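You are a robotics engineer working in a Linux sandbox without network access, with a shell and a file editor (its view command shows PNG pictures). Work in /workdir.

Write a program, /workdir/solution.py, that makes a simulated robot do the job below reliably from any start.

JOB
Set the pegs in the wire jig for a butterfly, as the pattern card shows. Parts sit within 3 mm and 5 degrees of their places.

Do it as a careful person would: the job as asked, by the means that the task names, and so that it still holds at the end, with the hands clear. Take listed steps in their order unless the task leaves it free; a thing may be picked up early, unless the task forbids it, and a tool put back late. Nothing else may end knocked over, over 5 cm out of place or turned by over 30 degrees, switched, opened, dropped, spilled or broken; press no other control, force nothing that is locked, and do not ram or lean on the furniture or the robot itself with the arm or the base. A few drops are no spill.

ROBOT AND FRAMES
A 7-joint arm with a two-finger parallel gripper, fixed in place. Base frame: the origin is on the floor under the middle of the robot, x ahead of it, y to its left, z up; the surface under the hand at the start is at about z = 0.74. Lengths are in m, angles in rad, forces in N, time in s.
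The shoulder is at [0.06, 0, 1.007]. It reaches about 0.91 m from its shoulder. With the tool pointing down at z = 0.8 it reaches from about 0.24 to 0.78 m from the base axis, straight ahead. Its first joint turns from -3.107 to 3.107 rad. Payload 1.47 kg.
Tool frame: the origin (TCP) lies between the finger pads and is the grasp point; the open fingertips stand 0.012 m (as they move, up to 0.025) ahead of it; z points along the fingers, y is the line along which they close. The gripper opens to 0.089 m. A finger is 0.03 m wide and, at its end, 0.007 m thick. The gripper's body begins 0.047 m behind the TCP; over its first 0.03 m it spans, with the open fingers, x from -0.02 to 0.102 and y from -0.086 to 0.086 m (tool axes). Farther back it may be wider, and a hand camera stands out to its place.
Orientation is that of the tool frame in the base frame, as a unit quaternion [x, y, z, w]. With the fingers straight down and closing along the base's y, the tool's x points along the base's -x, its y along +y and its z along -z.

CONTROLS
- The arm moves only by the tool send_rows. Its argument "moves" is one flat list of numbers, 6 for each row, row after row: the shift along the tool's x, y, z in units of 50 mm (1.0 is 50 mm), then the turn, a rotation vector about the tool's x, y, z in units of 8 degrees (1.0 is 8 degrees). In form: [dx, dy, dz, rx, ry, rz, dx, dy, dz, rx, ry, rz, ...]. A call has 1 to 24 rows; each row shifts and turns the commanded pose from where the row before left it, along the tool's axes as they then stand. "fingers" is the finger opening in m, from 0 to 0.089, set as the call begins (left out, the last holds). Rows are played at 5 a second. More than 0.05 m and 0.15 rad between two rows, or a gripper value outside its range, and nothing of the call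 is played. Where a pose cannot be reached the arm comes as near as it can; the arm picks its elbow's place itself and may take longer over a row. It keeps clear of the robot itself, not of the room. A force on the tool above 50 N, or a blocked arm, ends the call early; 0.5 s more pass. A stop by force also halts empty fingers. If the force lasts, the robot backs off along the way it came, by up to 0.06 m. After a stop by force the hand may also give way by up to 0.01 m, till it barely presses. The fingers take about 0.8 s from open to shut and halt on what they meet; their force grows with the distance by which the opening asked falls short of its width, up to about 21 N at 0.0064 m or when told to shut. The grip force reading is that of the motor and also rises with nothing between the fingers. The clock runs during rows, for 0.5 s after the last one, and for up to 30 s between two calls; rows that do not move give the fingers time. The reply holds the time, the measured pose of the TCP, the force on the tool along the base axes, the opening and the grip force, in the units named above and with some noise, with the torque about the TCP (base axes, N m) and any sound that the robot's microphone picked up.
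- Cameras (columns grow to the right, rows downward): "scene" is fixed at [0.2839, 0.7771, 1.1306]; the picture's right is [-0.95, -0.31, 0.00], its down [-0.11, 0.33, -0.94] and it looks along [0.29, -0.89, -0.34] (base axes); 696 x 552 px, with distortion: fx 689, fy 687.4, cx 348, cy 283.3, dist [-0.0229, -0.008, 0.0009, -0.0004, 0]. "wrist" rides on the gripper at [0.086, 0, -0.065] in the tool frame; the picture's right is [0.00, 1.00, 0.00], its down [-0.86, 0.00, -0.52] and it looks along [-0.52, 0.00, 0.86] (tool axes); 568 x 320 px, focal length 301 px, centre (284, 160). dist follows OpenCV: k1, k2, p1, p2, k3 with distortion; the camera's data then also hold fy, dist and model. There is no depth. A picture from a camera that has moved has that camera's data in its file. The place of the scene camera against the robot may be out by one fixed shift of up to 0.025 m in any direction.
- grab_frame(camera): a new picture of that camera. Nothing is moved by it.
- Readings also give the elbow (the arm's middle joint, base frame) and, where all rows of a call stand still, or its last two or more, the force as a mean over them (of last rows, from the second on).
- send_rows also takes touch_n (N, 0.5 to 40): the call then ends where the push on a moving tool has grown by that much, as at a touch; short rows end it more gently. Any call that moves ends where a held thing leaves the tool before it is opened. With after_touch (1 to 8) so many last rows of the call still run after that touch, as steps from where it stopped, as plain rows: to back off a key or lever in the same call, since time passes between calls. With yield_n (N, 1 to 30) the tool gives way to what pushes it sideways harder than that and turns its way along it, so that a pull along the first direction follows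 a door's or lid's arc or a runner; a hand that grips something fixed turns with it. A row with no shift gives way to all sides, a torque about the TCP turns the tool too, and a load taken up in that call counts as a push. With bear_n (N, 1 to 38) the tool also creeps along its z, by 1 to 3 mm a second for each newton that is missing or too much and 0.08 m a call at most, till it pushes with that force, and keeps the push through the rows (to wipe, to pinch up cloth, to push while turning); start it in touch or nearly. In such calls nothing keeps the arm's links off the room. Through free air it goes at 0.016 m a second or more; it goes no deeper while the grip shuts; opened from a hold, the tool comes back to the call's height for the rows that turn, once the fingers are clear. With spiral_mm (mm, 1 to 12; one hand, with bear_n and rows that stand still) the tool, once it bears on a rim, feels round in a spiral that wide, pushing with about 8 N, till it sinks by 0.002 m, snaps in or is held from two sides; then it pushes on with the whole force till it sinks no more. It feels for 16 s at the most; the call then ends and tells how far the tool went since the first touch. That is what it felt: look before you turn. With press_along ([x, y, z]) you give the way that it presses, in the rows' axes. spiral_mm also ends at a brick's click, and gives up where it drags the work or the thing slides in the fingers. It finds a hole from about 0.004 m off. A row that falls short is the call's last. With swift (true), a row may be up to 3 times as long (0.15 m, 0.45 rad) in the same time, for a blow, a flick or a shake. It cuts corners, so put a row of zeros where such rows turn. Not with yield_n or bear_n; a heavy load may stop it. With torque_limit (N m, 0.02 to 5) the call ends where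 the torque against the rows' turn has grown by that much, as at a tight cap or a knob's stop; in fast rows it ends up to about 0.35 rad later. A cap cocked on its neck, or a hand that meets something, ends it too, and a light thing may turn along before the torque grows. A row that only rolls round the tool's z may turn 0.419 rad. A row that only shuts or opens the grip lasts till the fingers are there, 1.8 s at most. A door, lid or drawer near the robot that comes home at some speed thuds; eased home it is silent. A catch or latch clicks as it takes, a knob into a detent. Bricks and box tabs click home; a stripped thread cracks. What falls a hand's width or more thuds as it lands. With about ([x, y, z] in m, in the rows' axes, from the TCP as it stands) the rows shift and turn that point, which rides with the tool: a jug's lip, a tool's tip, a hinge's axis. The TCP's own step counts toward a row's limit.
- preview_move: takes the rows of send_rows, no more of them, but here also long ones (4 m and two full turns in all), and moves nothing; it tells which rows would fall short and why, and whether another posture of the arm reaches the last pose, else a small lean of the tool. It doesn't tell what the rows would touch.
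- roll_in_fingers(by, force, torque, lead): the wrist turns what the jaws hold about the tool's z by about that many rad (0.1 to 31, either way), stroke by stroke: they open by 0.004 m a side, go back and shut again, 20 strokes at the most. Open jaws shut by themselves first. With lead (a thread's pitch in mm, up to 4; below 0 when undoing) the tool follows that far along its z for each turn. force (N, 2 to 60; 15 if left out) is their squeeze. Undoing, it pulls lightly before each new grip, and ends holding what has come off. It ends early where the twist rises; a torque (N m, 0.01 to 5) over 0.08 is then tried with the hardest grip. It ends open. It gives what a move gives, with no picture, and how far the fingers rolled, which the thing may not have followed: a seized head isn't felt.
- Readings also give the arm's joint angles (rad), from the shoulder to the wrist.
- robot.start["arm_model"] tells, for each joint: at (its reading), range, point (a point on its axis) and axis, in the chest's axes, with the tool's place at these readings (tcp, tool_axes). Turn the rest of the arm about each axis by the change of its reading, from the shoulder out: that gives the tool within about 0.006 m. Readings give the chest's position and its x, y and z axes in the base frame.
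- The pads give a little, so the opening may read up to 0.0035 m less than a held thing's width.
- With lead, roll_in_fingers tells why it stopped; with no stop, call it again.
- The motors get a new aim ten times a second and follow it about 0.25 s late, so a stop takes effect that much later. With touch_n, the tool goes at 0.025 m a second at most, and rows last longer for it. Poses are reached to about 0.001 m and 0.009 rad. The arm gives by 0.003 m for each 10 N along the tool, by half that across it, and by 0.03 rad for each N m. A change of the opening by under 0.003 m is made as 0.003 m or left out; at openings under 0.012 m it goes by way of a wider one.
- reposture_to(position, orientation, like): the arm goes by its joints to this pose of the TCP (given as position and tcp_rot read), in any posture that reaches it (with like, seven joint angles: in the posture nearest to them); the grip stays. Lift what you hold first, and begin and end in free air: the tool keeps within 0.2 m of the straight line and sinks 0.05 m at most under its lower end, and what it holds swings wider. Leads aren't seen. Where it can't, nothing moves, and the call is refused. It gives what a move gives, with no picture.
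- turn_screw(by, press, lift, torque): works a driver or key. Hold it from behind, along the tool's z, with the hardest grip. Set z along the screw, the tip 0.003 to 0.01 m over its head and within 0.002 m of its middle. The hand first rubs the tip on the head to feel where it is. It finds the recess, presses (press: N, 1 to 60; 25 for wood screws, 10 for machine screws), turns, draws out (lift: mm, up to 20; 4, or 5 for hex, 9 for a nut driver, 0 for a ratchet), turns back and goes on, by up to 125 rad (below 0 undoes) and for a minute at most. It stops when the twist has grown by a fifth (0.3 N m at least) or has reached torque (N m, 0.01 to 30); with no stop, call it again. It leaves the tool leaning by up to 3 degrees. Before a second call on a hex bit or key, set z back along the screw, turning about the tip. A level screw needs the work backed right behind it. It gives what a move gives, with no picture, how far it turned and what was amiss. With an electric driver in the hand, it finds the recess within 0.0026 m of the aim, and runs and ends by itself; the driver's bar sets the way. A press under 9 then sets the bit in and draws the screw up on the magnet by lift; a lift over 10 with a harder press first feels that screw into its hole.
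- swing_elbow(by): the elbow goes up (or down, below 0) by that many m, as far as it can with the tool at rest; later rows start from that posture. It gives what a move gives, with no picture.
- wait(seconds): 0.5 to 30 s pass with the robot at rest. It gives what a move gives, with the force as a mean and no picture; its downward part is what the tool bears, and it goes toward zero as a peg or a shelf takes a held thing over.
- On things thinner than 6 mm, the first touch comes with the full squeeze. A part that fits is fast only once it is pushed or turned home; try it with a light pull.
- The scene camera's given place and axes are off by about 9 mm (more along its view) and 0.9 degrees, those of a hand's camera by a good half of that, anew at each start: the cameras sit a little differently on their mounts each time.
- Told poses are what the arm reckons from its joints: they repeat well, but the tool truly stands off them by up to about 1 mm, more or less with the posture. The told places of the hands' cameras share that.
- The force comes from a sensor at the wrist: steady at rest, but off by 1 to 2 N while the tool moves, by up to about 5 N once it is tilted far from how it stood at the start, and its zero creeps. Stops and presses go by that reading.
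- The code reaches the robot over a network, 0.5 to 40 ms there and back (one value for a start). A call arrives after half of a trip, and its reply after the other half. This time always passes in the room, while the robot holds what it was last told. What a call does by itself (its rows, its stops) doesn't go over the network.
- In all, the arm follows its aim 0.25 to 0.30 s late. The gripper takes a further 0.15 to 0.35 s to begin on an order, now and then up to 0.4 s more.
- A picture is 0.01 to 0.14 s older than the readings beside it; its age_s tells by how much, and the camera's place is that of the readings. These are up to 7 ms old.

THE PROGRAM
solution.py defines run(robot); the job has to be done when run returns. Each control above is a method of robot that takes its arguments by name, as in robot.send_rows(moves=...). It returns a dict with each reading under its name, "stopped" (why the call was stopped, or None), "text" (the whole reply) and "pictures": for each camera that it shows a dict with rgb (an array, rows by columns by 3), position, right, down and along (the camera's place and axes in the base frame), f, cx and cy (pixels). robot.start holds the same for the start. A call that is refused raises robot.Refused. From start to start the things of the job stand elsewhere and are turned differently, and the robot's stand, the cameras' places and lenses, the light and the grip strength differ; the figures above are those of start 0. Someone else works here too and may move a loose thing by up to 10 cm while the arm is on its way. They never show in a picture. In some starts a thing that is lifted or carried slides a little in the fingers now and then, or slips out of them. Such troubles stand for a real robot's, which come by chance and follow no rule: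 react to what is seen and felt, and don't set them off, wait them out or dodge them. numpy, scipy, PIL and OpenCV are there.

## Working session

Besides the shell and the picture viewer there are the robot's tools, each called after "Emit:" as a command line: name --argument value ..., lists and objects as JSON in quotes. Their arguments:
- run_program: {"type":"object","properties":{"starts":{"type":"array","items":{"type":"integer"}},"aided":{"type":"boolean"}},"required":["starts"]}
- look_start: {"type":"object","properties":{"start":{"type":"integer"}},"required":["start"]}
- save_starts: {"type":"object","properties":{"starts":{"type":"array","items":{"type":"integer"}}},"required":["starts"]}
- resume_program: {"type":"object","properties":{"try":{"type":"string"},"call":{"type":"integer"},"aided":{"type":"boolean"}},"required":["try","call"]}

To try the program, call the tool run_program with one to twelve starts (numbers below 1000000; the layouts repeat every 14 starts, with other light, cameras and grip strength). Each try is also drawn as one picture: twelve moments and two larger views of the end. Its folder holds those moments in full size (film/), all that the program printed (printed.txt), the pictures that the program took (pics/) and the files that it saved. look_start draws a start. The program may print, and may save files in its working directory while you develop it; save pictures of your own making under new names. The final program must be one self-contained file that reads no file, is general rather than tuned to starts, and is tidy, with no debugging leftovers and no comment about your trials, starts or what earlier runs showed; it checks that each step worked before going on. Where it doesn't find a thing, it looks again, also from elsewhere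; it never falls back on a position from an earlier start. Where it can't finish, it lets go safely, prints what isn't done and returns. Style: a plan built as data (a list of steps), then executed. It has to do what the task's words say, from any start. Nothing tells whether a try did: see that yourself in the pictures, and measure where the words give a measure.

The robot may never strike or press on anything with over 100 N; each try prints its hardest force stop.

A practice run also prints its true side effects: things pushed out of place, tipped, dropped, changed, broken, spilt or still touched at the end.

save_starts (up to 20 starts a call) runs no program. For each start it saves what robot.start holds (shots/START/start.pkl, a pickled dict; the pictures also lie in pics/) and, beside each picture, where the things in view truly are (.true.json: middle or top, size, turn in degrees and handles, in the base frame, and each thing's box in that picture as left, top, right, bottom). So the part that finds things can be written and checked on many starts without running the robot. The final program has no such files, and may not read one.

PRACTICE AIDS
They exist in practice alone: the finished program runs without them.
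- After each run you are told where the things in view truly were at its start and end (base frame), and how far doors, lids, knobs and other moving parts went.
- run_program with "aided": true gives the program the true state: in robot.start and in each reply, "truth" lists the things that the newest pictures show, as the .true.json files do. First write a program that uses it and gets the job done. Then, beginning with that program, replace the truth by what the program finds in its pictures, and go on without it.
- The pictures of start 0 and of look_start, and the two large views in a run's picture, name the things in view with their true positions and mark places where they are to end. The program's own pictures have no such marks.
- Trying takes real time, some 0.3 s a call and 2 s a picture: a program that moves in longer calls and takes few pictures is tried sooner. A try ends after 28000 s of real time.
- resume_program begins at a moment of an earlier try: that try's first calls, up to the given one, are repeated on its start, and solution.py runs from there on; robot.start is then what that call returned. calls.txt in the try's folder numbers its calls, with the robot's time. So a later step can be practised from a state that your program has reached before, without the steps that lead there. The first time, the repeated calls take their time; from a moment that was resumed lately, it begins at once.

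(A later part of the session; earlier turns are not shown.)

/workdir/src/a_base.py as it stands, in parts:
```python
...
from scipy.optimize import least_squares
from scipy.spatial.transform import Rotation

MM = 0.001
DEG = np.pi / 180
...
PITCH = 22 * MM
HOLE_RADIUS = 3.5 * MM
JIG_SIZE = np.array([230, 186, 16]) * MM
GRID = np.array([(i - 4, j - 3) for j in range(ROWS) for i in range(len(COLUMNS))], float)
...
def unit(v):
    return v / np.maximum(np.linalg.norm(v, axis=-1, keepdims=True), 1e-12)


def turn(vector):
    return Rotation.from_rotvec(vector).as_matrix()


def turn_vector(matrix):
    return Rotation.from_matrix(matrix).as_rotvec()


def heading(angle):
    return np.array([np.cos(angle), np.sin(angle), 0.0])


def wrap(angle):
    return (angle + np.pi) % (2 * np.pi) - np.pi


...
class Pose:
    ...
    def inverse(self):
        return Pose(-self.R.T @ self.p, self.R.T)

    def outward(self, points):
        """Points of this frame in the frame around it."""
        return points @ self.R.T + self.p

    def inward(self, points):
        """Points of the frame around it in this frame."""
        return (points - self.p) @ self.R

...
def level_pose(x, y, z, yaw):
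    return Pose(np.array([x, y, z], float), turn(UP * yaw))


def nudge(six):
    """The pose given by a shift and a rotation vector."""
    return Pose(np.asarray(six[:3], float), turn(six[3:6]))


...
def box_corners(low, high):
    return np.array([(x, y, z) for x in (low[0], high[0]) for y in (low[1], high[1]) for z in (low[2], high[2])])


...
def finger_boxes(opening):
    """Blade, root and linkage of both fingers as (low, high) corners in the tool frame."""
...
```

Emit:
run_program --starts '[1,2,3,4,5,6,7,8,9,10,11,12]' --aided true

```text
start 1: the program ran to its end; ended at 86 s after 60 calls; force stops 0; side effects: none; picture: runs/006_start1/film.png
truly, at the start (base frame, m): wire jig middle [0.616, 0.05, 0.748], turned -4.0 degrees; yellow jig peg middle [0.719, 0.248, 0.754], turned -16.0 degrees; yellow jig peg middle [0.694, -0.112, 0.754], turned 102.0 degrees; blue jig peg middle [0.666, -0.29, 0.763], turned -90.0 degrees; blue jig peg middle [0.642, 0.403, 0.755], turned 12.0 degrees; red jig peg middle [0.693, 0.412, 0.755], turned 108.0 degrees; red jig peg middle [0.713, -0.289, 0.755], turned -153.0 degrees; red jig peg middle [0.566, 0.364, 0.755], turned 20.0 degrees; red jig peg middle [0.568, -0.219, 0.755], turned -55.0 degrees; black jig peg middle [0.567, 0.261, 0.745], turned -102.0 degrees; black jig peg middle [0.608, -0.155, 0.763], turned -90.0 degrees; black jig peg middle [0.585, 0.169, 0.745], turned -176.0 degrees; black jig peg middle [0.71, -0.328, 0.755], turned 55.0 degrees; black jig peg middle [0.712, 0.36, 0.755], turned -25.0 degrees; black jig peg middle [0.563, -0.128, 0.755], turned -131.0 degrees; pale peg block middle [0.638, 0.29, 0.749], turned -90.0 degrees
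truly, at the end (base frame, m): wire jig middle [0.616, 0.05, 0.748], turned -4.0 degrees; yellow jig peg middle [0.719, 0.248, 0.754], turned -16.0 degrees; yellow jig peg middle [0.694, -0.112, 0.754], turned 102.0 degrees; blue jig peg middle [0.666, -0.29, 0.763], turned -90.0 degrees; blue jig peg middle [0.642, 0.403, 0.755], turned 12.0 degrees; red jig peg middle [0.693, 0.412, 0.755], turned 108.0 degrees; red jig peg middle [0.713, -0.289, 0.755], turned -153.0 degrees; red jig peg middle [0.566, 0.364, 0.755], turned 20.0 degrees; red jig peg middle [0.568, -0.219, 0.755], turned -55.0 degrees; black jig peg middle [0.567, 0.261, 0.745], turned -102.0 degrees; black jig peg middle [0.608, -0.155, 0.763], turned -90.0 degrees; black jig peg middle [0.585, 0.169, 0.745], turned -176.0 degrees; black jig peg middle [0.71, -0.328, 0.755], turned 55.0 degrees; black jig peg middle [0.712, 0.36, 0.755], turned -25.0 degrees; black jig peg middle [0.563, -0.128, 0.755], turned -131.0 degrees; dark peg block middle [0.638, -0.23, 0.749], turned -90.0 degrees

start 2: the program ran to its end; ended at 82 s after 60 calls; force stops 0; side effects: none; picture: runs/006_start2/film.png
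truly, at the start (base frame, m): wire jig middle [0.708, 0.03, 0.748], turned -90.0 degrees; yellow jig peg middle [0.612, 0.312, 0.755], turned -160.0 degrees; yellow jig peg middle [0.615, -0.275, 0.754], turned -129.0 degrees; blue jig peg middle [0.615, -0.174, 0.755], turned 86.0 degrees; blue jig peg middle [0.617, 0.364, 0.755], turned -81.0 degrees; red jig peg middle [0.636, 0.168, 0.755], turned 14.0 degrees; red jig peg middle [0.62, -0.34, 0.755], turned -122.0 degrees; red jig peg middle [0.774, 0.248, 0.748], turned -88.0 degrees; red jig peg middle [0.762, -0.235, 0.755], turned -108.0 degrees; black jig peg middle [0.62, 0.222, 0.755], turned 102.0 degrees; black jig peg middle [0.656, -0.347, 0.755], turned 128.0 degrees; black jig peg middle [0.675, 0.178, 0.755], turned 44.0 degrees; black jig peg middle [0.759, -0.143, 0.755], turned -121.0 degrees; black jig peg middle [0.624, 0.266, 0.755], turned -146.0 degrees; black jig peg middle [0.647, -0.111, 0.755], turned 57.0 degrees; pale peg block middle [0.696, 0.3, 0.749], turned -89.0 degrees
truly, at the end (base frame, m): wire jig middle [0.708, 0.03, 0.748], turned -90.0 degrees; yellow jig peg middle [0.612, 0.312, 0.755], turned -160.0 degrees; yellow jig peg middle [0.615, -0.275, 0.754], turned -129.0 degrees; blue jig peg middle [0.615, -0.174, 0.755], turned 86.0 degrees; blue jig peg middle [0.617, 0.364, 0.755], turned -81.0 degrees; red jig peg middle [0.636, 0.168, 0.755], turned 14.0 degrees; red jig peg middle [0.62, -0.34, 0.755], turned -122.0 degrees; red jig peg middle [0.774, 0.248, 0.748], turned -88.0 degrees; red jig peg middle [0.762, -0.235, 0.755], turned -108.0 degrees; black jig peg middle [0.62, 0.222, 0.755], turned 102.0 degrees; black jig peg middle [0.656, -0.347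, 0.755], turned 128.0 degrees; black jig peg middle [0.675, 0.178, 0.755], turned 44.0 degrees; black jig peg middle [0.759, -0.143, 0.755], turned -121.0 degrees; black jig peg middle [0.624, 0.266, 0.755], turned -146.0 degrees; black jig peg middle [0.647, -0.111, 0.755], turned 57.0 degrees; dark peg block middle [0.688, -0.23, 0.749], turned -90.0 degrees

start 3: the program ran to its end; ended at 87 s after 60 calls; force stops 0; side effects: none; picture: runs/006_start3/film.png
truly, at the start (base frame, m): wire jig middle [0.608, 0.03, 0.748], turned -90.0 degrees; yellow jig peg middle [0.522, 0.27, 0.755], turned 99.0 degrees; yellow jig peg middle [0.673, -0.17, 0.755], turned -122.0 degrees; blue jig peg middle [0.512, -0.249, 0.755], turned -169.0 degrees; blue jig peg middle [0.641, 0.175, 0.755], turned -167.0 degrees; red jig peg middle [0.558, 0.365, 0.763], turned -90.0 degrees; red jig peg middle [0.671, -0.245, 0.748], turned 76.0 degrees; red jig peg middle [0.521, 0.214, 0.755], turned 88.0 degrees; red jig peg middle [0.628, -0.243, 0.763], turned -95.0 degrees; black jig peg middle [0.664, 0.302, 0.755], turned 41.0 degrees; black jig peg middle [0.512, -0.16, 0.755], turned -67.0 degrees; black jig peg middle [0.678, 0.227, 0.745], turned -88.0 degrees; black jig peg middle [0.665, -0.297, 0.745], turned -89.0 degrees; black jig peg middle [0.513, 0.331, 0.755], turned 79.0 degrees; black jig peg middle [0.534, -0.12, 0.755], turned -81.0 degrees; dark peg block middle [0.6, -0.24, 0.749], turned -95.0 degrees
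truly, at the end (base frame, m): wire jig middle [0.608, 0.03, 0.748], turned -90.0 degrees; yellow jig peg middle [0.522, 0.27, 0.755], turned 99.0 degrees; yellow jig peg middle [0.673, -0.17, 0.755], turned -122.0 degrees; blue jig peg middle [0.512, -0.249, 0.755], turned -169.0 degrees; blue jig peg middle [0.641, 0.175, 0.755], turned -167.0 degrees; red jig peg middle [0.558, 0.365, 0.763], turned -90.0 degrees; red jig peg middle [0.671, -0.245, 0.748], turned 76.0 degrees; red jig peg middle [0.521, 0.214, 0.755], turned 88.0 degrees; black jig peg middle [0.664, 0.302, 0.755], turned 41.0 degrees; black jig peg middle [0.512, -0.16, 0.755], turned -67.0 degrees; black jig peg middle [0.678, 0.227, 0.745], turned -88.0 degrees; black jig peg middle [0.665, -0.297, 0.745], turned -89.0 degrees; black jig peg middle [0.513, 0.331, 0.755], turned 79.0 degrees; black jig peg middle [0.534, -0.12, 0.755], turned -81.0 degrees; dark peg block middle [0.6, -0.24, 0.749], turned -95.0 degrees; pattern card middle [0.852, 0.105, 0.873], turned -96.0 degrees

start 4: the program ran to its end; ended at 90 s after 60 calls; force stops 0; side effects: none; picture: runs/006_start4/film.png
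truly, at the start (base frame, m): wire jig middle [0.608, 0.03, 0.748], turned -90.0 degrees; yellow jig peg middle [0.616, 0.29, 0.763], turned -90.0 degrees; yellow jig peg middle [0.663, -0.128, 0.755], turned 103.0 degrees; blue jig peg middle [0.664, -0.23, 0.755], turned -178.0 degrees; blue jig peg middle [0.581, 0.411, 0.755], turned -78.0 degrees; red jig peg middle [0.656, 0.199, 0.755], turned -6.0 degrees; red jig peg middle [0.518, -0.317, 0.755], turned 119.0 degrees; red jig peg middle [0.658, 0.336, 0.748], turned -84.0 degrees; red jig peg middle [0.66, -0.349, 0.755], turned -70.0 degrees; black jig peg middle [0.539, 0.404, 0.755], turned 72.0 degrees; black jig peg middle [0.516, -0.134, 0.745], turned -101.0 degrees; black jig peg middle [0.569, 0.171, 0.755], turned -87.0 degrees; black jig peg middle [0.516, -0.203, 0.755], turned 51.0 degrees; black jig peg middle [0.523, 0.226, 0.755], turned 165.0 degrees; black jig peg middle [0.512, -0.261, 0.755], turned -178.0 degrees; dark peg block middle [0.588, -0.23, 0.749], turned -90.0 degrees
truly, at the end (base frame, m): wire jig middle [0.608, 0.03, 0.748], turned -90.0 degrees; yellow jig peg middle [0.616, 0.29, 0.763], turned -90.0 degrees; yellow jig peg middle [0.663, -0.128, 0.755], turned 103.0 degrees; blue jig peg middle [0.664, -0.23, 0.755], turned -178.0 degrees; blue jig peg middle [0.581, 0.411, 0.755], turned -78.0 degrees; red jig peg middle [0.656, 0.199, 0.755], turned -6.0 degrees; red jig peg middle [0.518, -0.317, 0.755], turned 119.0 degrees; red jig peg middle [0.658, 0.336, 0.748], turned -84.0 degrees; red jig peg middle [0.66, -0.349, 0.755], turned -70.0 degrees; black jig peg middle [0.539, 0.404, 0.755], turned 72.0 degrees; black jig peg middle [0.516, -0.134,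 0.745], turned -101.0 degrees; black jig peg middle [0.569, 0.171, 0.755], turned -87.0 degrees; black jig peg middle [0.516, -0.203, 0.755], turned 51.0 degrees; black jig peg middle [0.523, 0.226, 0.755], turned 165.0 degrees; black jig peg middle [0.512, -0.261, 0.755], turned -178.0 degrees; dark peg block middle [0.588, -0.23, 0.749], turned -90.0 degrees

start 5: the program ran to its end; ended at 89 s after 60 calls; force stops 0; side effects: none; picture: runs/006_start5/film.png
truly, at the start (base frame, m): wire jig middle [0.558, 0.04, 0.748], turned 180.0 degrees; yellow jig peg middle [0.603, 0.178, 0.755], turned -130.0 degrees; yellow jig peg middle [0.658, -0.159, 0.754], turned 154.0 degrees; blue jig peg middle [0.694, -0.292, 0.755], turned -10.0 degrees; blue jig peg middle [0.604, 0.419, 0.752], turned 5.0 degrees; red jig peg middle [0.503, 0.326, 0.748], turned -98.0 degrees; red jig peg middle [0.568, -0.348, 0.755], turned -161.0 degrees; red jig peg middle [0.513, 0.199, 0.748], turned -89.0 degrees; red jig peg middle [0.513, -0.165, 0.755], turned 108.0 degrees; black jig peg middle [0.664, 0.322, 0.755], turned 56.0 degrees; black jig peg middle [0.568, -0.119, 0.755], turned 101.0 degrees; black jig peg middle [0.665, 0.278, 0.755], turned -135.0 degrees; black jig peg middle [0.518, -0.223, 0.745], turned 88.0 degrees; black jig peg middle [0.515, 0.269, 0.755], turned 97.0 degrees; black jig peg middle [0.614, -0.109, 0.755], turned 173.0 degrees; dark peg block middle [0.588, -0.23, 0.749], turned -90.0 degrees
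truly, at the end (base frame, m): wire jig middle [0.558, 0.04, 0.748], turned 180.0 degrees; yellow jig peg middle [0.603, 0.178, 0.755], turned -130.0 degrees; yellow jig peg middle [0.658, -0.159, 0.754], turned 154.0 degrees; blue jig peg middle [0.694, -0.292, 0.755], turned -10.0 degrees; blue jig peg middle [0.604, 0.419, 0.752], turned 5.0 degrees; red jig peg middle [0.503, 0.326, 0.748], turned -98.0 degrees; red jig peg middle [0.568, -0.348, 0.755], turned -161.0 degrees; red jig peg middle [0.513, 0.199, 0.748], turned -89.0 degrees; red jig peg middle [0.513, -0.165, 0.755], turned 108.0 degrees; black jig peg middle [0.664, 0.322, 0.755], turned 56.0 degrees; black jig peg middle [0.568, -0.119, 0.755], turned 101.0 degrees; black jig peg middle [0.665, 0.278, 0.755], turned -135.0 degrees; black jig peg middle [0.518, -0.223, 0.745], turned 88.0 degrees; black jig peg middle [0.515, 0.269, 0.755], turned 97.0 degrees; black jig peg middle [0.614, -0.109, 0.755], turned 173.0 degrees; dark peg block middle [0.588, -0.23, 0.749], turned -90.0 degrees

start 6: the program ran to its end; ended at 87 s after 60 calls; force stops 0; side effects: none; picture: runs/006_start6/film.png
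truly, at the start (base frame, m): wire jig middle [0.658, -0.02, 0.748], turned -90.0 degrees; yellow jig peg middle [0.666, 0.24, 0.763], turned -90.0 degrees; yellow jig peg middle [0.567, -0.389, 0.755], turned -169.0 degrees; blue jig peg middle [0.566, -0.283, 0.755], turned -36.0 degrees; blue jig peg middle [0.712, 0.2, 0.755], turned -73.0 degrees; red jig peg middle [0.638, 0.125, 0.748], turned 173.0 degrees; red jig peg middle [0.693, -0.158, 0.755], turned 30.0 degrees; red jig peg middle [0.713, 0.29, 0.755], turned 44.0 degrees; red jig peg middle [0.567, -0.228, 0.748], turned 92.0 degrees; black jig peg middle [0.565, 0.227, 0.755], turned 166.0 degrees; black jig peg middle [0.708, -0.229, 0.745], turned -87.0 degrees; black jig peg middle [0.69, 0.355, 0.745], turned -2.0 degrees; black jig peg middle [0.568, -0.324, 0.755], turned 75.0 degrees; black jig peg middle [0.714, 0.337, 0.755], turned 167.0 degrees; black jig peg middle [0.578, -0.162, 0.755], turned -84.0 degrees; pale peg block middle [0.638, 0.24, 0.749], turned -90.0 degrees
truly, at the end (base frame, m): wire jig middle [0.658, -0.02, 0.748], turned -90.0 degrees; yellow jig peg middle [0.666, 0.24, 0.763], turned -90.0 degrees; yellow jig peg middle [0.567, -0.389, 0.755], turned -169.0 degrees; blue jig peg middle [0.566, -0.283, 0.755], turned -36.0 degrees; blue jig peg middle [0.712, 0.2, 0.755], turned -73.0 degrees; red jig peg middle [0.638, 0.125, 0.748], turned 173.0 degrees; red jig peg middle [0.693, -0.158, 0.755], turned 30.0 degrees; red jig peg middle [0.713, 0.29, 0.755], turned 44.0 degrees; red jig peg middle [0.567, -0.228, 0.748], turned 92.0 degrees; black jig peg middle [0.565, 0.227, 0.755], turned 166.0 degrees; black jig peg middle [0.708, -0.229, 0.745],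 turned -87.0 degrees; black jig peg middle [0.69, 0.355, 0.745], turned -2.0 degrees; black jig peg middle [0.568, -0.324, 0.755], turned 75.0 degrees; black jig peg middle [0.714, 0.337, 0.755], turned 167.0 degrees; black jig peg middle [0.578, -0.162, 0.755], turned -84.0 degrees; dark peg block middle [0.638, -0.28, 0.749], turned -90.0 degrees

start 7: the program ran to its end; ended at 90 s after 60 calls; force stops 0; side effects: none; picture: runs/006_start7/film.png
truly, at the start (base frame, m): wire jig middle [0.658, -0.02, 0.748], turned -90.0 degrees; yellow jig peg middle [0.666, 0.24, 0.763], turned -90.0 degrees; yellow jig peg middle [0.707, -0.178, 0.754], turned 83.0 degrees; blue jig peg middle [0.666, -0.34, 0.763], turned -90.0 degrees; blue jig peg middle [0.758, 0.32, 0.755], turned -5.0 degrees; red jig peg middle [0.608, 0.315, 0.763], turned -90.0 degrees; red jig peg middle [0.711, -0.401, 0.755], turned -99.0 degrees; red jig peg middle [0.562, 0.215, 0.755], turned -70.0 degrees; red jig peg middle [0.715, -0.311, 0.755], turned 171.0 degrees; black jig peg middle [0.605, 0.36, 0.745], turned 172.0 degrees; black jig peg middle [0.564, -0.284, 0.755], turned 13.0 degrees; black jig peg middle [0.576, 0.337, 0.755], turned -5.0 degrees; black jig peg middle [0.563, -0.235, 0.755], turned 141.0 degrees; black jig peg middle [0.709, 0.269, 0.755], turned -4.0 degrees; black jig peg middle [0.712, -0.254, 0.755], turned -170.0 degrees; dark peg block middle [0.638, -0.28, 0.749], turned -90.0 degrees
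truly, at the end (base frame, m): wire jig middle [0.658, -0.02, 0.748], turned -90.0 degrees; yellow jig peg middle [0.666, 0.24, 0.763], turned -90.0 degrees; yellow jig peg middle [0.707, -0.178, 0.754], turned 83.0 degrees; blue jig peg middle [0.666, -0.34, 0.763], turned -90.0 degrees; blue jig peg middle [0.758, 0.32, 0.755], turned -5.0 degrees; red jig peg middle [0.608, 0.315, 0.763], turned -90.0 degrees; red jig peg middle [0.711, -0.401, 0.755], turned -99.0 degrees; red jig peg middle [0.562, 0.215, 0.755], turned -70.0 degrees; red jig peg middle [0.715, -0.311, 0.755], turned 171.0 degrees; black jig peg middle [0.605, 0.36, 0.745], turned 172.0 degrees; black jig peg middle [0.564, -0.284, 0.755], turned 13.0 degrees; black jig peg middle [0.576, 0.337, 0.755], turned -5.0 degrees; black jig peg middle [0.563, -0.235, 0.755], turned 141.0 degrees; black jig peg middle [0.709, 0.269, 0.755], turned -4.0 degrees; black jig peg middle [0.712, -0.254, 0.755], turned -170.0 degrees; dark peg block middle [0.638, -0.28, 0.749], turned -90.0 degrees

start 8: the program ran to its end; ended at 84 s after 60 calls; force stops 0; side effects: none; picture: runs/006_start8/film.png
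truly, at the start (base frame, m): wire jig middle [0.708, 0.03, 0.748], turned -90.0 degrees; yellow jig peg middle [0.668, 0.177, 0.755], turned -151.0 degrees; yellow jig peg middle [0.617, -0.352, 0.755], turned 112.0 degrees; blue jig peg middle [0.613, -0.169, 0.755], turned -28.0 degrees; blue jig peg middle [0.713, 0.44, 0.755], turned 124.0 degrees; red jig peg middle [0.761, 0.176, 0.755], turned -32.0 degrees; red jig peg middle [0.612, -0.265, 0.755], turned 107.0 degrees; red jig peg middle [0.616, 0.224, 0.755], turned -92.0 degrees; red jig peg middle [0.618, -0.297, 0.755], turned 89.0 degrees; black jig peg middle [0.614, 0.406, 0.755], turned 152.0 degrees; black jig peg middle [0.746, -0.35, 0.755], turned 32.0 degrees; black jig peg middle [0.726, 0.18, 0.755], turned 173.0 degrees; black jig peg middle [0.664, -0.351, 0.755], turned -103.0 degrees; black jig peg middle [0.764, 0.22, 0.755], turned -17.0 degrees; black jig peg middle [0.724, -0.111, 0.755], turned 86.0 degrees
truly, at the end (base frame, m): wire jig middle [0.708, 0.03, 0.748], turned -90.0 degrees; yellow jig peg middle [0.668, 0.177, 0.755], turned -151.0 degrees; yellow jig peg middle [0.617, -0.352, 0.755], turned 112.0 degrees; blue jig peg middle [0.613, -0.169, 0.755], turned -28.0 degrees; blue jig peg middle [0.713, 0.44, 0.755], turned 124.0 degrees; red jig peg middle [0.761, 0.176, 0.755], turned -32.0 degrees; red jig peg middle [0.612, -0.265, 0.755], turned 107.0 degrees; red jig peg middle [0.616, 0.224, 0.755], turned -92.0 degrees; red jig peg middle [0.618, -0.297, 0.755], turned 89.0 degrees; black jig peg middle [0.614, 0.406, 0.755], turned 152.0 degrees; black jig peg middle [0.746, -0.35, 0.755], turned 32.0 degrees; black jig peg middle [0.726, 0.18, 0.755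], turned 173.0 degrees; black jig peg middle [0.664, -0.351, 0.755], turned -103.0 degrees; black jig peg middle [0.764, 0.22, 0.755], turned -17.0 degrees; black jig peg middle [0.724, -0.111, 0.755], turned 86.0 degrees; dark peg block middle [0.688, -0.23, 0.749], turned -90.0 degrees

start 9: the program ran to its end; ended at 88 s after 60 calls; force stops 0; side effects: none; picture: runs/006_start9/film.png
truly, at the start (base frame, m): wire jig middle [0.658, -0.02, 0.748], turned -90.0 degrees; yellow jig peg middle [0.652, 0.118, 0.754], turned -20.0 degrees; yellow jig peg middle [0.705, -0.23, 0.755], turned -138.0 degrees; blue jig peg middle [0.714, -0.305, 0.752], turned -65.0 degrees; blue jig peg middle [0.709, 0.353, 0.755], turned -146.0 degrees; red jig peg middle [0.608, 0.315, 0.763], turned -90.0 degrees; red jig peg middle [0.562, -0.226, 0.755], turned 99.0 degrees; red jig peg middle [0.714, 0.133, 0.755], turned -157.0 degrees; red jig peg middle [0.612, -0.392, 0.755], turned -123.0 degrees; black jig peg middle [0.565, 0.337, 0.755], turned -41.0 degrees; black jig peg middle [0.71, -0.374, 0.755], turned -24.0 degrees; black jig peg middle [0.562, 0.143, 0.755], turned -116.0 degrees; black jig peg middle [0.696, -0.162, 0.755], turned 146.0 degrees; black jig peg middle [0.563, 0.26, 0.755], turned -7.0 degrees; black jig peg middle [0.66, -0.159, 0.755], turned -74.0 degrees; pale peg block middle [0.638, 0.24, 0.749], turned -90.0 degrees
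truly, at the end (base frame, m): wire jig middle [0.658, -0.02, 0.748], turned -90.0 degrees; yellow jig peg middle [0.652, 0.118, 0.754], turned -20.0 degrees; yellow jig peg middle [0.705, -0.23, 0.755], turned -138.0 degrees; blue jig peg middle [0.714, -0.305, 0.752], turned -65.0 degrees; blue jig peg middle [0.709, 0.353, 0.755], turned -146.0 degrees; red jig peg middle [0.608, 0.315, 0.763], turned -90.0 degrees; red jig peg middle [0.562, -0.226, 0.755], turned 99.0 degrees; red jig peg middle [0.714, 0.133, 0.755], turned -157.0 degrees; red jig peg middle [0.612, -0.392, 0.755], turned -123.0 degrees; black jig peg middle [0.565, 0.337, 0.755], turned -41.0 degrees; black jig peg middle [0.71, -0.374, 0.755], turned -24.0 degrees; black jig peg middle [0.562, 0.143, 0.755], turned -116.0 degrees; black jig peg middle [0.696, -0.162, 0.755], turned 146.0 degrees; black jig peg middle [0.563, 0.26, 0.755], turned -7.0 degrees; black jig peg middle [0.66, -0.159, 0.755], turned -74.0 degrees; dark peg block middle [0.638, -0.28, 0.749], turned -90.0 degrees

start 10: the program ran to its end; ended at 82 s after 60 calls; force stops 0; side effects: none; picture: runs/006_start10/film.png
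truly, at the start (base frame, m): wire jig middle [0.608, 0.13, 0.748], turned -90.0 degrees; yellow jig peg middle [0.616, 0.39, 0.763], turned -90.0 degrees; yellow jig peg middle [0.512, -0.169, 0.754], turned 17.0 degrees; blue jig peg middle [0.661, -0.018, 0.755], turned 112.0 degrees; blue jig peg middle [0.597, 0.508, 0.755], turned -10.0 degrees; red jig peg middle [0.513, 0.373, 0.755], turned 3.0 degrees; red jig peg middle [0.664, -0.133, 0.755], turned 6.0 degrees; red jig peg middle [0.512, 0.441, 0.755], turned -65.0 degrees; red jig peg middle [0.574, -0.003, 0.748], turned 123.0 degrees; black jig peg middle [0.639, 0.271, 0.755], turned -43.0 degrees; black jig peg middle [0.512, -0.227, 0.755], turned 23.0 degrees; black jig peg middle [0.511, 0.501, 0.755], turned 111.0 degrees; black jig peg middle [0.662, -0.243, 0.755], turned -109.0 degrees; black jig peg middle [0.637, 0.509, 0.755], turned -19.0 degrees; black jig peg middle [0.526, -0.033, 0.755], turned -41.0 degrees; pale peg block middle [0.588, 0.39, 0.749], turned -90.0 degrees
truly, at the end (base frame, m): wire jig middle [0.608, 0.13, 0.748], turned -90.0 degrees; yellow jig peg middle [0.616, 0.39, 0.763], turned -90.0 degrees; yellow jig peg middle [0.512, -0.169, 0.754], turned 17.0 degrees; blue jig peg middle [0.661, -0.018, 0.755], turned 112.0 degrees; blue jig peg middle [0.597, 0.508, 0.755], turned -10.0 degrees; red jig peg middle [0.513, 0.373, 0.755], turned 3.0 degrees; red jig peg middle [0.512, 0.441, 0.755], turned -65.0 degrees; red jig peg middle [0.574, -0.003, 0.748], turned 123.0 degrees; black jig peg middle [0.639, 0.271, 0.755], turned -43.0 degrees; black jig peg middle [0.512, -0.227, 0.755], turned 23.0 degrees; black jig peg middle [0.511, 0.501, 0.755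], turned 111.0 degrees; black jig peg middle [0.662, -0.243, 0.755], turned -109.0 degrees; black jig peg middle [0.637, 0.509, 0.755], turned -19.0 degrees; black jig peg middle [0.526, -0.033, 0.755], turned -41.0 degrees; dark peg block middle [0.588, -0.13, 0.749], turned -90.0 degrees; pattern card middle [0.85, 0.139, 0.873], turned -84.0 degrees

start 11: the program ran to its end; ended at 97 s after 60 calls; force stops 0; side effects: none; picture: runs/006_start11/film.png
truly, at the start (base frame, m): wire jig middle [0.597, 0.157, 0.748], turned -8.0 degrees; yellow jig peg middle [0.704, 0.349, 0.755], turned 40.0 degrees; yellow jig peg middle [0.587, -0.242, 0.755], turned -104.0 degrees; blue jig peg middle [0.713, -0.124, 0.755], turned 162.0 degrees; blue jig peg middle [0.528, 0.297, 0.755], turned 4.0 degrees; red jig peg middle [0.628, 0.511, 0.748], turned 179.0 degrees; red jig peg middle [0.564, -0.134, 0.755], turned -178.0 degrees; red jig peg middle [0.662, 0.51, 0.755], turned 72.0 degrees; red jig peg middle [0.666, -0.13, 0.763], turned -90.0 degrees; black jig peg middle [0.562, 0.471, 0.755], turned -87.0 degrees; black jig peg middle [0.582, -0.012, 0.755], turned -66.0 degrees; black jig peg middle [0.567, 0.41, 0.755], turned 12.0 degrees; black jig peg middle [0.715, -0.026, 0.745], turned 107.0 degrees; black jig peg middle [0.564, 0.377, 0.755], turned -100.0 degrees; black jig peg middle [0.568, -0.058, 0.745], turned -89.0 degrees; dark peg block middle [0.638, -0.13, 0.749], turned -90.0 degrees
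truly, at the end (base frame, m): wire jig middle [0.597, 0.157, 0.748], turned -8.0 degrees; yellow jig peg middle [0.704, 0.349, 0.755], turned 40.0 degrees; yellow jig peg middle [0.587, -0.242, 0.755], turned -104.0 degrees; blue jig peg middle [0.713, -0.124, 0.755], turned 162.0 degrees; blue jig peg middle [0.528, 0.297, 0.755], turned 4.0 degrees; red jig peg middle [0.628, 0.511, 0.748], turned 179.0 degrees; red jig peg middle [0.564, -0.134, 0.755], turned -178.0 degrees; red jig peg middle [0.662, 0.51, 0.755], turned 72.0 degrees; red jig peg middle [0.666, -0.13, 0.763], turned -90.0 degrees; black jig peg middle [0.562, 0.471, 0.755], turned -87.0 degrees; black jig peg middle [0.582, -0.012, 0.755], turned -66.0 degrees; black jig peg middle [0.567, 0.41, 0.755], turned 12.0 degrees; black jig peg middle [0.715, -0.026, 0.745], turned 107.0 degrees; black jig peg middle [0.564, 0.377, 0.755], turned -100.0 degrees; black jig peg middle [0.568, -0.058, 0.745], turned -89.0 degrees; dark peg block middle [0.638, -0.13, 0.749], turned -90.0 degrees

start 12: the program ran to its end; ended at 83 s after 60 calls; force stops 0; side effects: none; picture: runs/006_start12/film.png
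truly, at the start (base frame, m): wire jig middle [0.658, 0.08, 0.748], turned -90.0 degrees; yellow jig peg middle [0.666, 0.34, 0.763], turned -90.0 degrees; yellow jig peg middle [0.544, -0.149, 0.758], turned -85.0 degrees; blue jig peg middle [0.666, -0.24, 0.763], turned -90.0 degrees; blue jig peg middle [0.686, 0.497, 0.755], turned 51.0 degrees; red jig peg middle [0.562, 0.351, 0.755], turned 139.0 degrees; red jig peg middle [0.714, -0.279, 0.755], turned -128.0 degrees; red jig peg middle [0.694, 0.221, 0.755], turned 76.0 degrees; red jig peg middle [0.572, -0.264, 0.755], turned 1.0 degrees; black jig peg middle [0.568, 0.279, 0.755], turned -159.0 degrees; black jig peg middle [0.563, -0.074, 0.755], turned -151.0 degrees; black jig peg middle [0.61, 0.455, 0.755], turned -153.0 degrees; black jig peg middle [0.57, -0.227, 0.755], turned 33.0 degrees; black jig peg middle [0.653, 0.223, 0.755], turned 176.0 degrees; black jig peg middle [0.639, -0.304, 0.745], turned -2.0 degrees; pale peg block middle [0.638, 0.34, 0.749], turned -90.0 degrees
truly, at the end (base frame, m): wire jig middle [0.658, 0.08, 0.748], turned -90.0 degrees; yellow jig peg middle [0.666, 0.34, 0.763], turned -90.0 degrees; yellow jig peg middle [0.544, -0.149, 0.758], turned -85.0 degrees; blue jig peg middle [0.666, -0.24, 0.763], turned -90.0 degrees; blue jig peg middle [0.686, 0.497, 0.755], turned 51.0 degrees; red jig peg middle [0.562, 0.351, 0.755], turned 139.0 degrees; red jig peg middle [0.714, -0.279, 0.755], turned -128.0 degrees; red jig peg middle [0.694, 0.221, 0.755], turned 76.0 degrees; red jig peg middle [0.572, -0.264, 0.755], turned 1.0 degrees; black jig peg middle [0.568, 0.279, 0.755], turned -159.0 degrees; black jig peg middle [0.563, -0.074, 0.755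], turned -151.0 degrees; black jig peg middle [0.61, 0.455, 0.755], turned -153.0 degrees; black jig peg middle [0.57, -0.227, 0.755], turned 33.0 degrees; black jig peg middle [0.653, 0.223, 0.755], turned 176.0 degrees; black jig peg middle [0.639, -0.304, 0.745], turned -2.0 degrees; dark peg block middle [0.638, -0.18, 0.749], turned -90.0 degrees
```

```bash
cd /workdir
cat > src/b_view.py <<'E'
# ---------------------------------------------------------------- pictures

class View:
    """One picture of the wrist camera, with the pose that it was taken from."""

    def __init__(self, picture, opening, mount, correction):
        self.rgb = picture["rgb"].astype(np.float32)
        self.focal = picture["f"]
        self.centre = np.array([picture["cx"], picture["cy"]]) - 0.5
        self.size = np.array(self.rgb.shape[1::-1])
        axes = np.array([picture["right"], picture["down"], picture["along"]]).T
        self.told = Pose(np.array(picture["position"], float), turn(turn_vector(axes)))
        self.tool = self.told @ mount.inverse()
        self.opening = opening
        self.shade = np.log(self.rgb.mean(axis=2) + 12)
        self.calibrate(correction)

    def calibrate(self, correction):
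        self.camera = self.told @ correction
        fingers = [self.tool.outward(box_corners(*box)) for box in finger_boxes(self.opening)]
        self.fingers = self.cover(fingers, 0)
        self.free = 1 - self.cover(fingers, 5)

    def project(self, points):
        local = self.camera.inward(points)
        return local[..., :2] / np.maximum(local[..., 2:], 1e-3) * self.focal + self.centre

    def rays(self, pixels):
        flat = (np.asarray(pixels, float) - self.centre) / self.focal
        return unit(np.concatenate([flat, np.ones_like(flat[..., :1])], axis=-1)) @ self.camera.R.T

    def at_height(self, pixels, z):
        rays = self.rays(pixels)
        return self.camera.p + rays * (z - self.camera.p[2]) / np.minimum(rays[..., 2:], -1e-3)

    def scale(self, point):
        """Pixels per metre at a point."""
        return self.focal / np.maximum(self.camera.inward(point)[..., 2], 1e-3)

    def cover(self, solids, margin):
        """A mask of the convex solids given by their corners, grown by so many pixels."""
        mask = np.zeros(self.rgb.shape[:2], np.uint8)
        for corners in solids:
            corners = corners[self.camera.inward(corners)[:, 2] > 0.01]
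            if len(corners) > 2:
                cv2.fillConvexPoly(mask, cv2.convexHull(np.rint(self.project(corners) * 8).astype(np.int32)), 1, shift=3)
        return cv2.dilate(mask, np.ones((2 * margin + 1,) * 2, np.uint8)).astype(np.float32)

    def shows(self, points):
        """Whether points are in the picture and not behind the fingers."""
        return sample(self.free, self.project(points)) > 0.99


def sample(image, pixels):
    """The image at fractional pixels; zero outside it."""
    flat = np.asarray(pixels, np.float32).reshape(-1, 2)
    padded = np.resize(flat, (len(flat) // 512 + 1, 512, 2)) if len(flat) else np.zeros((1, 512, 2), np.float32)
    values = cv2.remap(image, padded, None, cv2.INTER_LINEAR).reshape(-1, *image.shape[2:])
    return values[:len(flat)].reshape(pixels.shape[:-1] + image.shape[2:])


def dark_spots(view, z, radius, contrast):
    """Small dark spots of about that radius on the level plane at z."""
    step = radius / 3
    middle = view.at_height(view.centre, z)
    span = np.arange(-1, 1, step / 0.36) * 0.36
    plane = np.stack(np.broadcast_arrays(middle[0] + span[:, None], middle[1] + span, z), axis=-1)
    pixels = view.project(plane)
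    shade = sample(view.shade, pixels)
    usable = ndimage.minimum_filter(sample(view.free, pixels), 9) > 0.99
    hollow = cv2.morphologyEx(cv2.GaussianBlur(shade, (0, 0), 0.8), cv2.MORPH_BLACKHAT,
                              cv2.getStructuringElement(cv2.MORPH_ELLIPSE, (11, 11)))
    hollow = cv2.GaussianBlur(hollow, (0, 0), 1.8)
    ring = np.zeros((15, 15), np.uint8)
    cv2.circle(ring, (7, 7), 7, 1)
    peaks = (hollow == ndimage.maximum_filter(hollow, 9)) & (hollow > contrast) & usable
    peaks &= (cv2.dilate(hollow, ring) < 0.7 * hollow) & (view.scale(plane) * radius > 1.2)
    return plane[peaks]


def match_pattern(view, spots, pattern, z, span):
    """Level poses at which a pattern of holes fits the spots, as (score, pose), the best first.

    A hole that has its spot counts for a pose, and one in plain view that has none counts against it.
    """
    tolerance = 3 * MM
    steps = pattern[:, None] - pattern
    firsts, seconds = np.nonzero(np.abs(np.linalg.norm(steps, axis=2) - span) < MM)
    pairs = spots[:, None, :2] - spots[:, :2]
    heads, tails = np.nonzero(np.triu(np.abs(np.linalg.norm(pairs, axis=2) - span) < 0.1 * span))
    if not len(heads):
        return []
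    some = np.linspace(0, len(heads) - 1, min(len(heads), 5000 // len(firsts))).astype(int)
    holes, marks = pattern @ [1, 1j], spots[:, :2] @ [1, 1j]
    spin = (marks[heads[some]] - marks[tails[some]])[:, None] / (holes[firsts] - holes[seconds])
    spin /= np.abs(spin)
    shift = (marks[heads[some], None] - spin * holes[firsts]).ravel()
    spin = spin.ravel()
    tree = cKDTree(spots[:, :2])
    for reach in (2 * tolerance, tolerance, tolerance):
        placed = shift[:, None] + spin[:, None] * holes
        points = np.stack([placed.real, placed.imag, np.full(placed.shape, z)], axis=-1)
        gap, nearest = tree.query(points[..., :2], distance_upper_bound=reach)
        hit = np.isfinite(gap)
        share = hit / np.maximum(hit.sum(axis=1, keepdims=True), 1)
        found = marks[np.where(hit, nearest, 0)]
        hole_mean, found_mean = share @ holes, (share * found).sum(axis=1)
        spin = (share * (found - found_mean[:, None]) * np.conj(holes - hole_mean[:, None])).sum(axis=1) + 1e-12
        spin /= np.abs(spin)
        shift = found_mean - spin * hole_mean
    score = np.where(hit, 1 - 0.5 * (np.minimum(gap, reach) / reach) ** 2, -0.5 * view.shows(points)).sum(axis=1)
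    return [(score[i], level_pose(shift[i].real, shift[i].imag, z, np.angle(spin[i]))) for i in np.argsort(-score)[:200]]


def hole_pixels(view, holes, radius, reach):
    """Where the rims of level holes really lie in the picture, and how clear each of them is."""
    step = reach / 12
    spokes = np.array([heading(a) for a in np.arange(20) * 18 * DEG])
    radii = radius + np.arange(-19, 20) * step
    profile = sample(view.shade, view.project(holes[:, None, None] + spokes[:, None] * radii[:, None]))
    slope = ndimage.gaussian_filter1d(profile, 0.25 * MM / step, axis=2, order=1) * MM / step
    edge = np.sqrt(np.maximum(slope, -0.5 * slope) + 0.01) * (radii > 0)
    shifts = np.array([(x, y, 0) for x in range(-12, 13) for y in range(-12, 13)], float)
    along = shifts @ spokes.T
    index = np.rint(along + 19).astype(int)
    score = edge[:, np.arange(20), index].mean(axis=2)
    weight = np.maximum(score - 0.9 * score.max(axis=1, keepdims=True), 0) + 1e-12
    centres = holes + weight @ shifts * step / weight.sum(axis=1, keepdims=True)
    clarity = score.max(axis=1) * view.shows(holes[:, None] + spokes * 1.5 * radius).all(axis=1)
    return view.project(centres), clarity


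def fit_holes(view, pose, pattern, radius, usable=True, free_tilt=False):
    """The pose of a plate that fits the rims of its holes, and how many of them agree with it."""
    flat = np.c_[pattern, np.zeros(len(pattern))]
    stiffness = np.array([1, 1, 30, 30, 30, 1] if free_tilt else [1, 1, 3e3, 2e3, 2e3, 1], float)
    agree = np.zeros(len(pattern), bool)
    for reach in (3 * MM, 1.2 * MM):
        pixels, clarity = hole_pixels(view, pose.outward(flat), radius, reach)
        good = (clarity > 0.25) & usable
        if good.sum() < 3:
            return pose, 0
        def misses(six, base=pose):
            return view.project((base @ nudge(six)).outward(flat[good])) - pixels[good]
        six = least_squares(lambda six: np.r_[misses(six).ravel(), six * stiffness], np.zeros(6),
                            loss="soft_l1", f_scale=0.3, x_scale=[MM] * 3 + [0.01] * 3).x
        agree = np.linalg.norm(misses(six), axis=1) < 0.9
        pose = pose @ nudge(six)
    return pose, int(agree.sum())


def ink(view, pose, y):
    """How much print there is along a line in the jig's long margin; None if that is out of view."""
    strip = np.stack(np.broadcast_arrays(np.arange(-95, 96)[:, None] * MM, y + np.arange(-5, 6) * MM, 0), axis=-1)
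    points = pose.outward(strip)
    shown = view.shows(points).all(axis=1)
    if shown.sum() < 90:
        return None
    shade = sample(view.shade, view.project(points))
    return np.abs(shade - ndimage.median_filter(shade, (25, 1)))[shown].mean()


def find_jig(view, z):
    """The pose of the jig's top, with x along the letters and y along the numbers, or None."""
    matches = match_pattern(view, dark_spots(view, z, HOLE_RADIUS, 0.07), GRID * PITCH, z, PITCH)
    if not matches or matches[0][0] < 22:
        return None
    pose = matches[0][1]
    if not view.shows(pose.outward(np.c_[GRID * PITCH, np.zeros(len(GRID))])).all():
        return None
    near, far = (ink(view, pose, side * (JIG_SIZE[1] / 2 - 10 * MM)) for side in (-1, 1))
    if near is None or far is None or max(near, far) < 1.5 * min(near, far):
        return None
    return pose if near > far else pose @ nudge([0, 0, 0, 0, 0, np.pi])
E
sed -i 's/^from scipy.spatial.transform import Rotation/from scipy.spatial import cKDTree\nfrom scipy.spatial.transform import Rotation/' src/a_base.py
cat > build.py <<'E'
import glob,sys
src='\n\n'.join(open(f).read().rstrip('\n')+'\n' for f in sorted(glob.glob('/workdir/src/[a-z]_*.py')))
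open('/workdir/lib.py','w').write(src)
if len(sys.argv)>1:
    extra=open(sys.argv[2]).read() if len(sys.argv)>2 else ''
    open('/workdir/solution.py','w').write(src+('\n\n'+extra if extra else ''))
E
cat > t_load.py <<'E'
import pickle,glob,os,sys
os.system('python3 /workdir/build.py')
from lib import *
import lib
np.set_printoptions(suppress=True,linewidth=200,precision=2)
DIRS=['runs/005_start0']+[f'runs/006_start{i}' for i in range(1,13)]
def load(i,cal=True):
    d=pickle.load(open(DIRS[i]+'/data.pkl','rb')); d['mount']=Pose(*d['mount'])
    c=nudge(np.zeros(6))
    if cal: c=nudge(pickle.load(open('cal.pkl','rb'))[i][:6])
    d['views']=[View(s['pic'],s['w'],d['mount'],c) for s in d['shots']]
    d['tags']=[s['tag'] for s in d['shots']]
    d['jig']=[t for t in d['things'] if t['name']=='wire jig'][0]
    return d
def bgr(v,s=1): return cv2.resize(np.clip(v.rgb[:,:,::-1],0,255).astype(np.uint8),None,fx=s,fy=s,interpolation=cv2.INTER_CUBIC)
def dots(im,px,s=1,col=(0,255,0),r=1):
    for u in np.reshape(px,(-1,2)):
        if np.abs(u).max()<5000: cv2.circle(im,tuple(np.rint(((u+.5)*s-.5)*16).astype(int)),r*16,col,-1,shift=4)
def grid(l,c):
    H=max(i.shape[0] for i in l);W=max(i.shape[1] for i in l)
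    l=[np.pad(i,((0,H-i.shape[0]),(0,W-i.shape[1]),(0,0))) for i in l]
    while len(l)%c: l=l+[np.zeros_like(l[0])]
    return np.vstack([np.hstack(l[i:i+c]) for i in range(0,len(l),c)])
E
cat > t_jig.py <<'E'
from t_load import *
for i in range(13):
    d=load(i,False); J=d['jig']; out=[]
    for v,t in zip(d['views'],d['tags']):
        if t not in('over','jig'): continue
        t0=time.time();sp=dark_spots(v,0.756,HOLE_RADIUS,0.07); m=match_pattern(v,sp,GRID*PITCH,0.756,PITCH); p=m[0][1]
        f=find_jig(v,0.756)
        p2,n=fit_holes(v,p,GRID*PITCH,HOLE_RADIUS,free_tilt=True)
        out.append('%d/%d/%d e%.0f %s'%(len(sp),m[0][0],n,np.linalg.norm(p.p[:2]-J['centre'][:2])*1000,'-' if f is None else round(np.degrees(wrap(f.yaw-J['yaw']*DEG)))))
    print(i,' | '.join(out),round(time.time()-t0,2))
E
python3 t_jig.py
```

```text
0 150/61/63 e7 0 | 99/58/60 e6 - | 86/50/54 e25 - | 81/60/63 e6 - | 66/50/53 e6 - | 90/58/60 e4 - | 61/46/51 e21 - 0.35
1 128/62/63 e6 0 | 91/59/61 e4 - | 76/53/55 e25 - | 87/57/61 e3 - | 77/51/55 e3 - | 90/60/63 e5 - | 64/47/50 e23 - 0.33
2 123/33/56 e24 0 | 102/21/34 e64 - | 76/9/12 e116 - | 74/7/14 e101 - | 68/9/10 e139 - | 80/13/24 e81 - | 57/8/8 e139 - 0.33
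3 141/60/63 e7 -1 | 102/56/61 e8 - | 86/51/54 e10 - | 73/39/57 e15 - | 72/44/50 e20 - | 80/55/59 e17 - | 60/39/48 e8 - 0.35
4 143/61/63 e11 0 | 107/58/63 e9 0 | 88/52/57 e8 - | 73/51/60 e24 0 | 77/42/54 e6 - | 77/52/58 e9 - | 67/39/53 e8 - 0.35
5 144/58/62 e7 - | 100/51/59 e7 - | 86/30/50 e9 - | 83/52/60 e7 - | 71/39/53 e7 - | 92/50/60 e4 - | 64/33/48 e6 - 0.35
6 141/61/63 e8 0 | 101/59/62 e7 0 | 80/51/56 e7 - | 77/56/56 e25 0 | 72/50/51 e17 - | 79/54/59 e25 0 | 67/49/53 e8 - 0.35
7 129/53/63 e19 0 | 95/48/58 e18 0 | 80/16/32 e65 - | 72/37/45 e50 - | 72/23/37 e45 - | 76/35/59 e28 0 | 61/18/25 e84 - 0.31
8 119/52/63 e8 1 | 100/31/62 e6 0 | 92/14/29 e69 - | 77/28/36 e66 - | 74/13/26 e67 - | 81/24/36 e64 - | 67/9/27 e65 - 0.34
9 130/61/63 e7 0 | 101/60/63 e4 -1 | 92/48/57 e3 - | 72/52/63 e24 0 | 73/44/54 e2 - | 87/54/58 e5 - | 69/40/54 e4 - 0.35
10 137/61/63 e6 0 | 106/59/61 e5 - | 86/51/55 e5 - | 71/51/59 e18 - | 74/50/52 e5 - | 77/52/54 e5 - | 60/49/51 e4 - 0.33
11 122/55/63 e7 0 | 97/39/60 e4 - | 85/20/44 e18 - | 86/32/47 e33 - | 79/14/27 e71 - | 93/33/49 e34 - | 68/13/37 e33 - 0.33
12 135/61/63 e10 0 | 102/58/61 e9 - | 84/47/54 e10 - | 77/50/57 e19 - | 70/47/51 e9 - | 82/51/54 e9 - | 62/47/51 e9 - 0.33
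```

```bash
cd /workdir; python3 - <<'E'
import re
s=open('src/b_view.py').read()
old=s[s.index("    spin = (marks[heads[some]]"):s.index("def hole_pixels")]
new='''    spin = (marks[heads[some]] - marks[tails[some]])[:, None] / (holes[firsts] - holes[seconds])
    shift = (marks[heads[some], None] - spin * holes[firsts]).ravel()
    spin = spin.ravel()
    tree = cKDTree(spots[:, :2])
    for reach in (2 * tolerance, 2 * tolerance, tolerance, tolerance):
        placed = shift[:, None] + spin[:, None] * holes
        points = np.stack([placed.real, placed.imag, np.full(placed.shape, z)], axis=-1)
        gap, nearest = tree.query(points[..., :2], distance_upper_bound=reach)
        hit = np.isfinite(gap)
        share = hit / np.maximum(hit.sum(axis=1, keepdims=True), 1)
        found = marks[np.where(hit, nearest, 0)]
        hole_mean, found_mean = share @ holes, (share * found).sum(axis=1)
        arms = holes - hole_mean[:, None]
        spin = (share * found * np.conj(arms)).sum(axis=1) / ((share * np.abs(arms) ** 2).sum(axis=1) + 1e-12) + 1e-12
        spin *= np.clip(np.abs(spin), 1 - stretch, 1 + stretch) / np.abs(spin)
        shift = found_mean - spin * hole_mean
    score = np.where(hit, 1 - 0.5 * (np.minimum(gap, reach) / reach) ** 2, -0.5 * view.shows(points)).sum(axis=1)
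    centres = view.camera.p + (np.c_[shift.real, shift.imag, np.full(len(shift), z)] - view.camera.p) / np.abs(spin)[:, None]
    return [(score[i], level_pose(*centres[i], np.angle(spin[i]))) for i in np.argsort(-score)[:200]]


'''
s=s.replace(old,new).replace("def match_pattern(view, spots, pattern, z, span):","def match_pattern(view, spots, pattern, z, span, stretch):").replace("- span) < 0.1 * span))","- span) < 1.5 * MM + stretch * span))")
s=s.replace("GRID * PITCH, z, PITCH)","GRID * PITCH, z, PITCH, 0.15)")
s=s.replace("""    A hole that has its spot counts for a pose, and one in plain view that has none counts against it.
""","""    A hole that has its spot counts for a pose, and one in plain view that has none counts against it.
    Pairs of spots that lie span apart give the guesses; stretch is the share by which the height may be off.
""")
open('src/b_view.py','w').write(s)
E
sed -i 's/0.756,PITCH); p=/0.756,PITCH,0.15); p=/; s/e%.0f %s/e%.0f z%.0f %s/; s/\*1000,.-. if/*1000,p.p[2]*1000-756,"-" if/' t_jig.py; python3 t_jig.py; python3 - <<'E'
from t_load import *
ims=[]
for i in (2,5,11):
  d=load(i,False)
  for k in (0,3):
    v=d['views'][k]; im=bgr(v); sp=dark_spots(v,0.756,HOLE_RADIUS,0.07); dots(im,v.project(sp)); ims.append(im)
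cv2.imwrite('v/a.png',grid(ims,2))
E
```

```text
0 150/61/63 e7 z1 0 | 99/58/60 e6 z1 - | 86/49/53 e6 z1 - | 81/61/63 e6 z1 - | 66/50/53 e6 z0 - | 90/58/60 e4 z1 - | 61/45/51 e21 z0 - 0.42
1 128/62/63 e6 z0 0 | 91/59/63 e26 z-1 0 | 76/53/56 e25 z0 - | 87/58/61 e4 z-2 - | 77/53/51 e26 z-2 - | 90/61/63 e5 z-1 - | 64/50/50 e24 z-1 - 0.39
2 123/61/63 e5 z13 0 | 102/59/61 e6 z10 - | 76/50/54 e10 z8 - | 74/55/57 e18 z11 - | 68/48/51 e5 z10 - | 80/53/53 e18 z10 - | 57/46/49 e7 z10 - 0.38
3 141/62/63 e9 z4 -1 | 102/59/61 e9 z3 - | 86/51/54 e11 z1 - | 73/52/57 e13 z5 - | 72/49/50 e20 z3 - | 80/56/59 e16 z2 - | 60/45/48 e9 z3 - 0.41
4 143/62/63 e11 z-2 0 | 107/61/63 e10 z-3 0 | 88/54/57 e9 z-2 - | 73/59/60 e25 z-4 0 | 77/51/56 e29 z-4 - | 77/56/58 e10 z-3 - | 67/49/53 e9 z-3 - 0.43
5 144/61/62 e6 z-4 - | 100/57/59 e6 z-5 - | 86/48/55 e18 z-5 - | 83/56/60 e6 z-3 - | 71/52/52 e25 z-5 - | 92/57/60 e3 z-5 - | 64/47/49 e20 z-4 - 0.44
6 141/62/63 e7 z3 0 | 101/60/62 e7 z2 0 | 80/54/56 e7 z2 - | 77/57/56 e24 z1 0 | 72/51/52 e17 z1 - | 79/54/60 e24 z1 0 | 67/51/53 e8 z2 - 0.43
7 129/61/63 e8 z7 0 | 95/60/62 e6 z6 0 | 80/53/56 e6 z6 - | 72/56/57 e23 z6 0 | 72/53/51 e25 z6 - | 76/55/59 e24 z6 0 | 61/47/52 e5 z6 - 0.41
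8 119/62/63 e8 z-9 1 | 100/61/60 e19 z-9 1 | 92/56/54 e20 z-7 - | 77/56/61 e24 z-9 1 | 74/52/53 e28 z-8 - | 81/55/61 e28 z-9 1 | 67/51/54 e7 z-8 - 0.43
9 130/61/63 e6 z0 0 | 101/61/63 e5 z-2 -1 | 92/51/57 e5 z-2 - | 72/56/63 e25 z-3 0 | 73/50/53 e3 z-3 - | 87/56/61 e26 z-3 0 | 69/50/54 e5 z-3 - 0.44
10 137/61/63 e6 z-0 0 | 106/59/61 e5 z-0 - | 86/52/55 e4 z-1 - | 71/51/59 e18 z1 - | 74/50/52 e5 z0 - | 77/55/58 e17 z-1 - | 60/49/51 e4 z0 - 0.41
11 122/62/63 e6 z-7 0 | 97/58/60 e5 z-7 - | 85/54/54 e26 z-6 - | 86/58/61 e4 z-8 - | 79/53/55 e4 z-7 - | 93/61/63 e5 z-7 - | 68/50/52 e27 z-7 - 0.41
12 135/61/63 e9 z-2 0 | 102/58/61 e9 z-2 - | 84/52/54 e9 z-2 - | 77/50/58 e19 z-0 - | 70/51/52 e14 z-2 - | 82/54/60 e17 z-2 - | 62/47/51 e9 z-1 - 0.43
```

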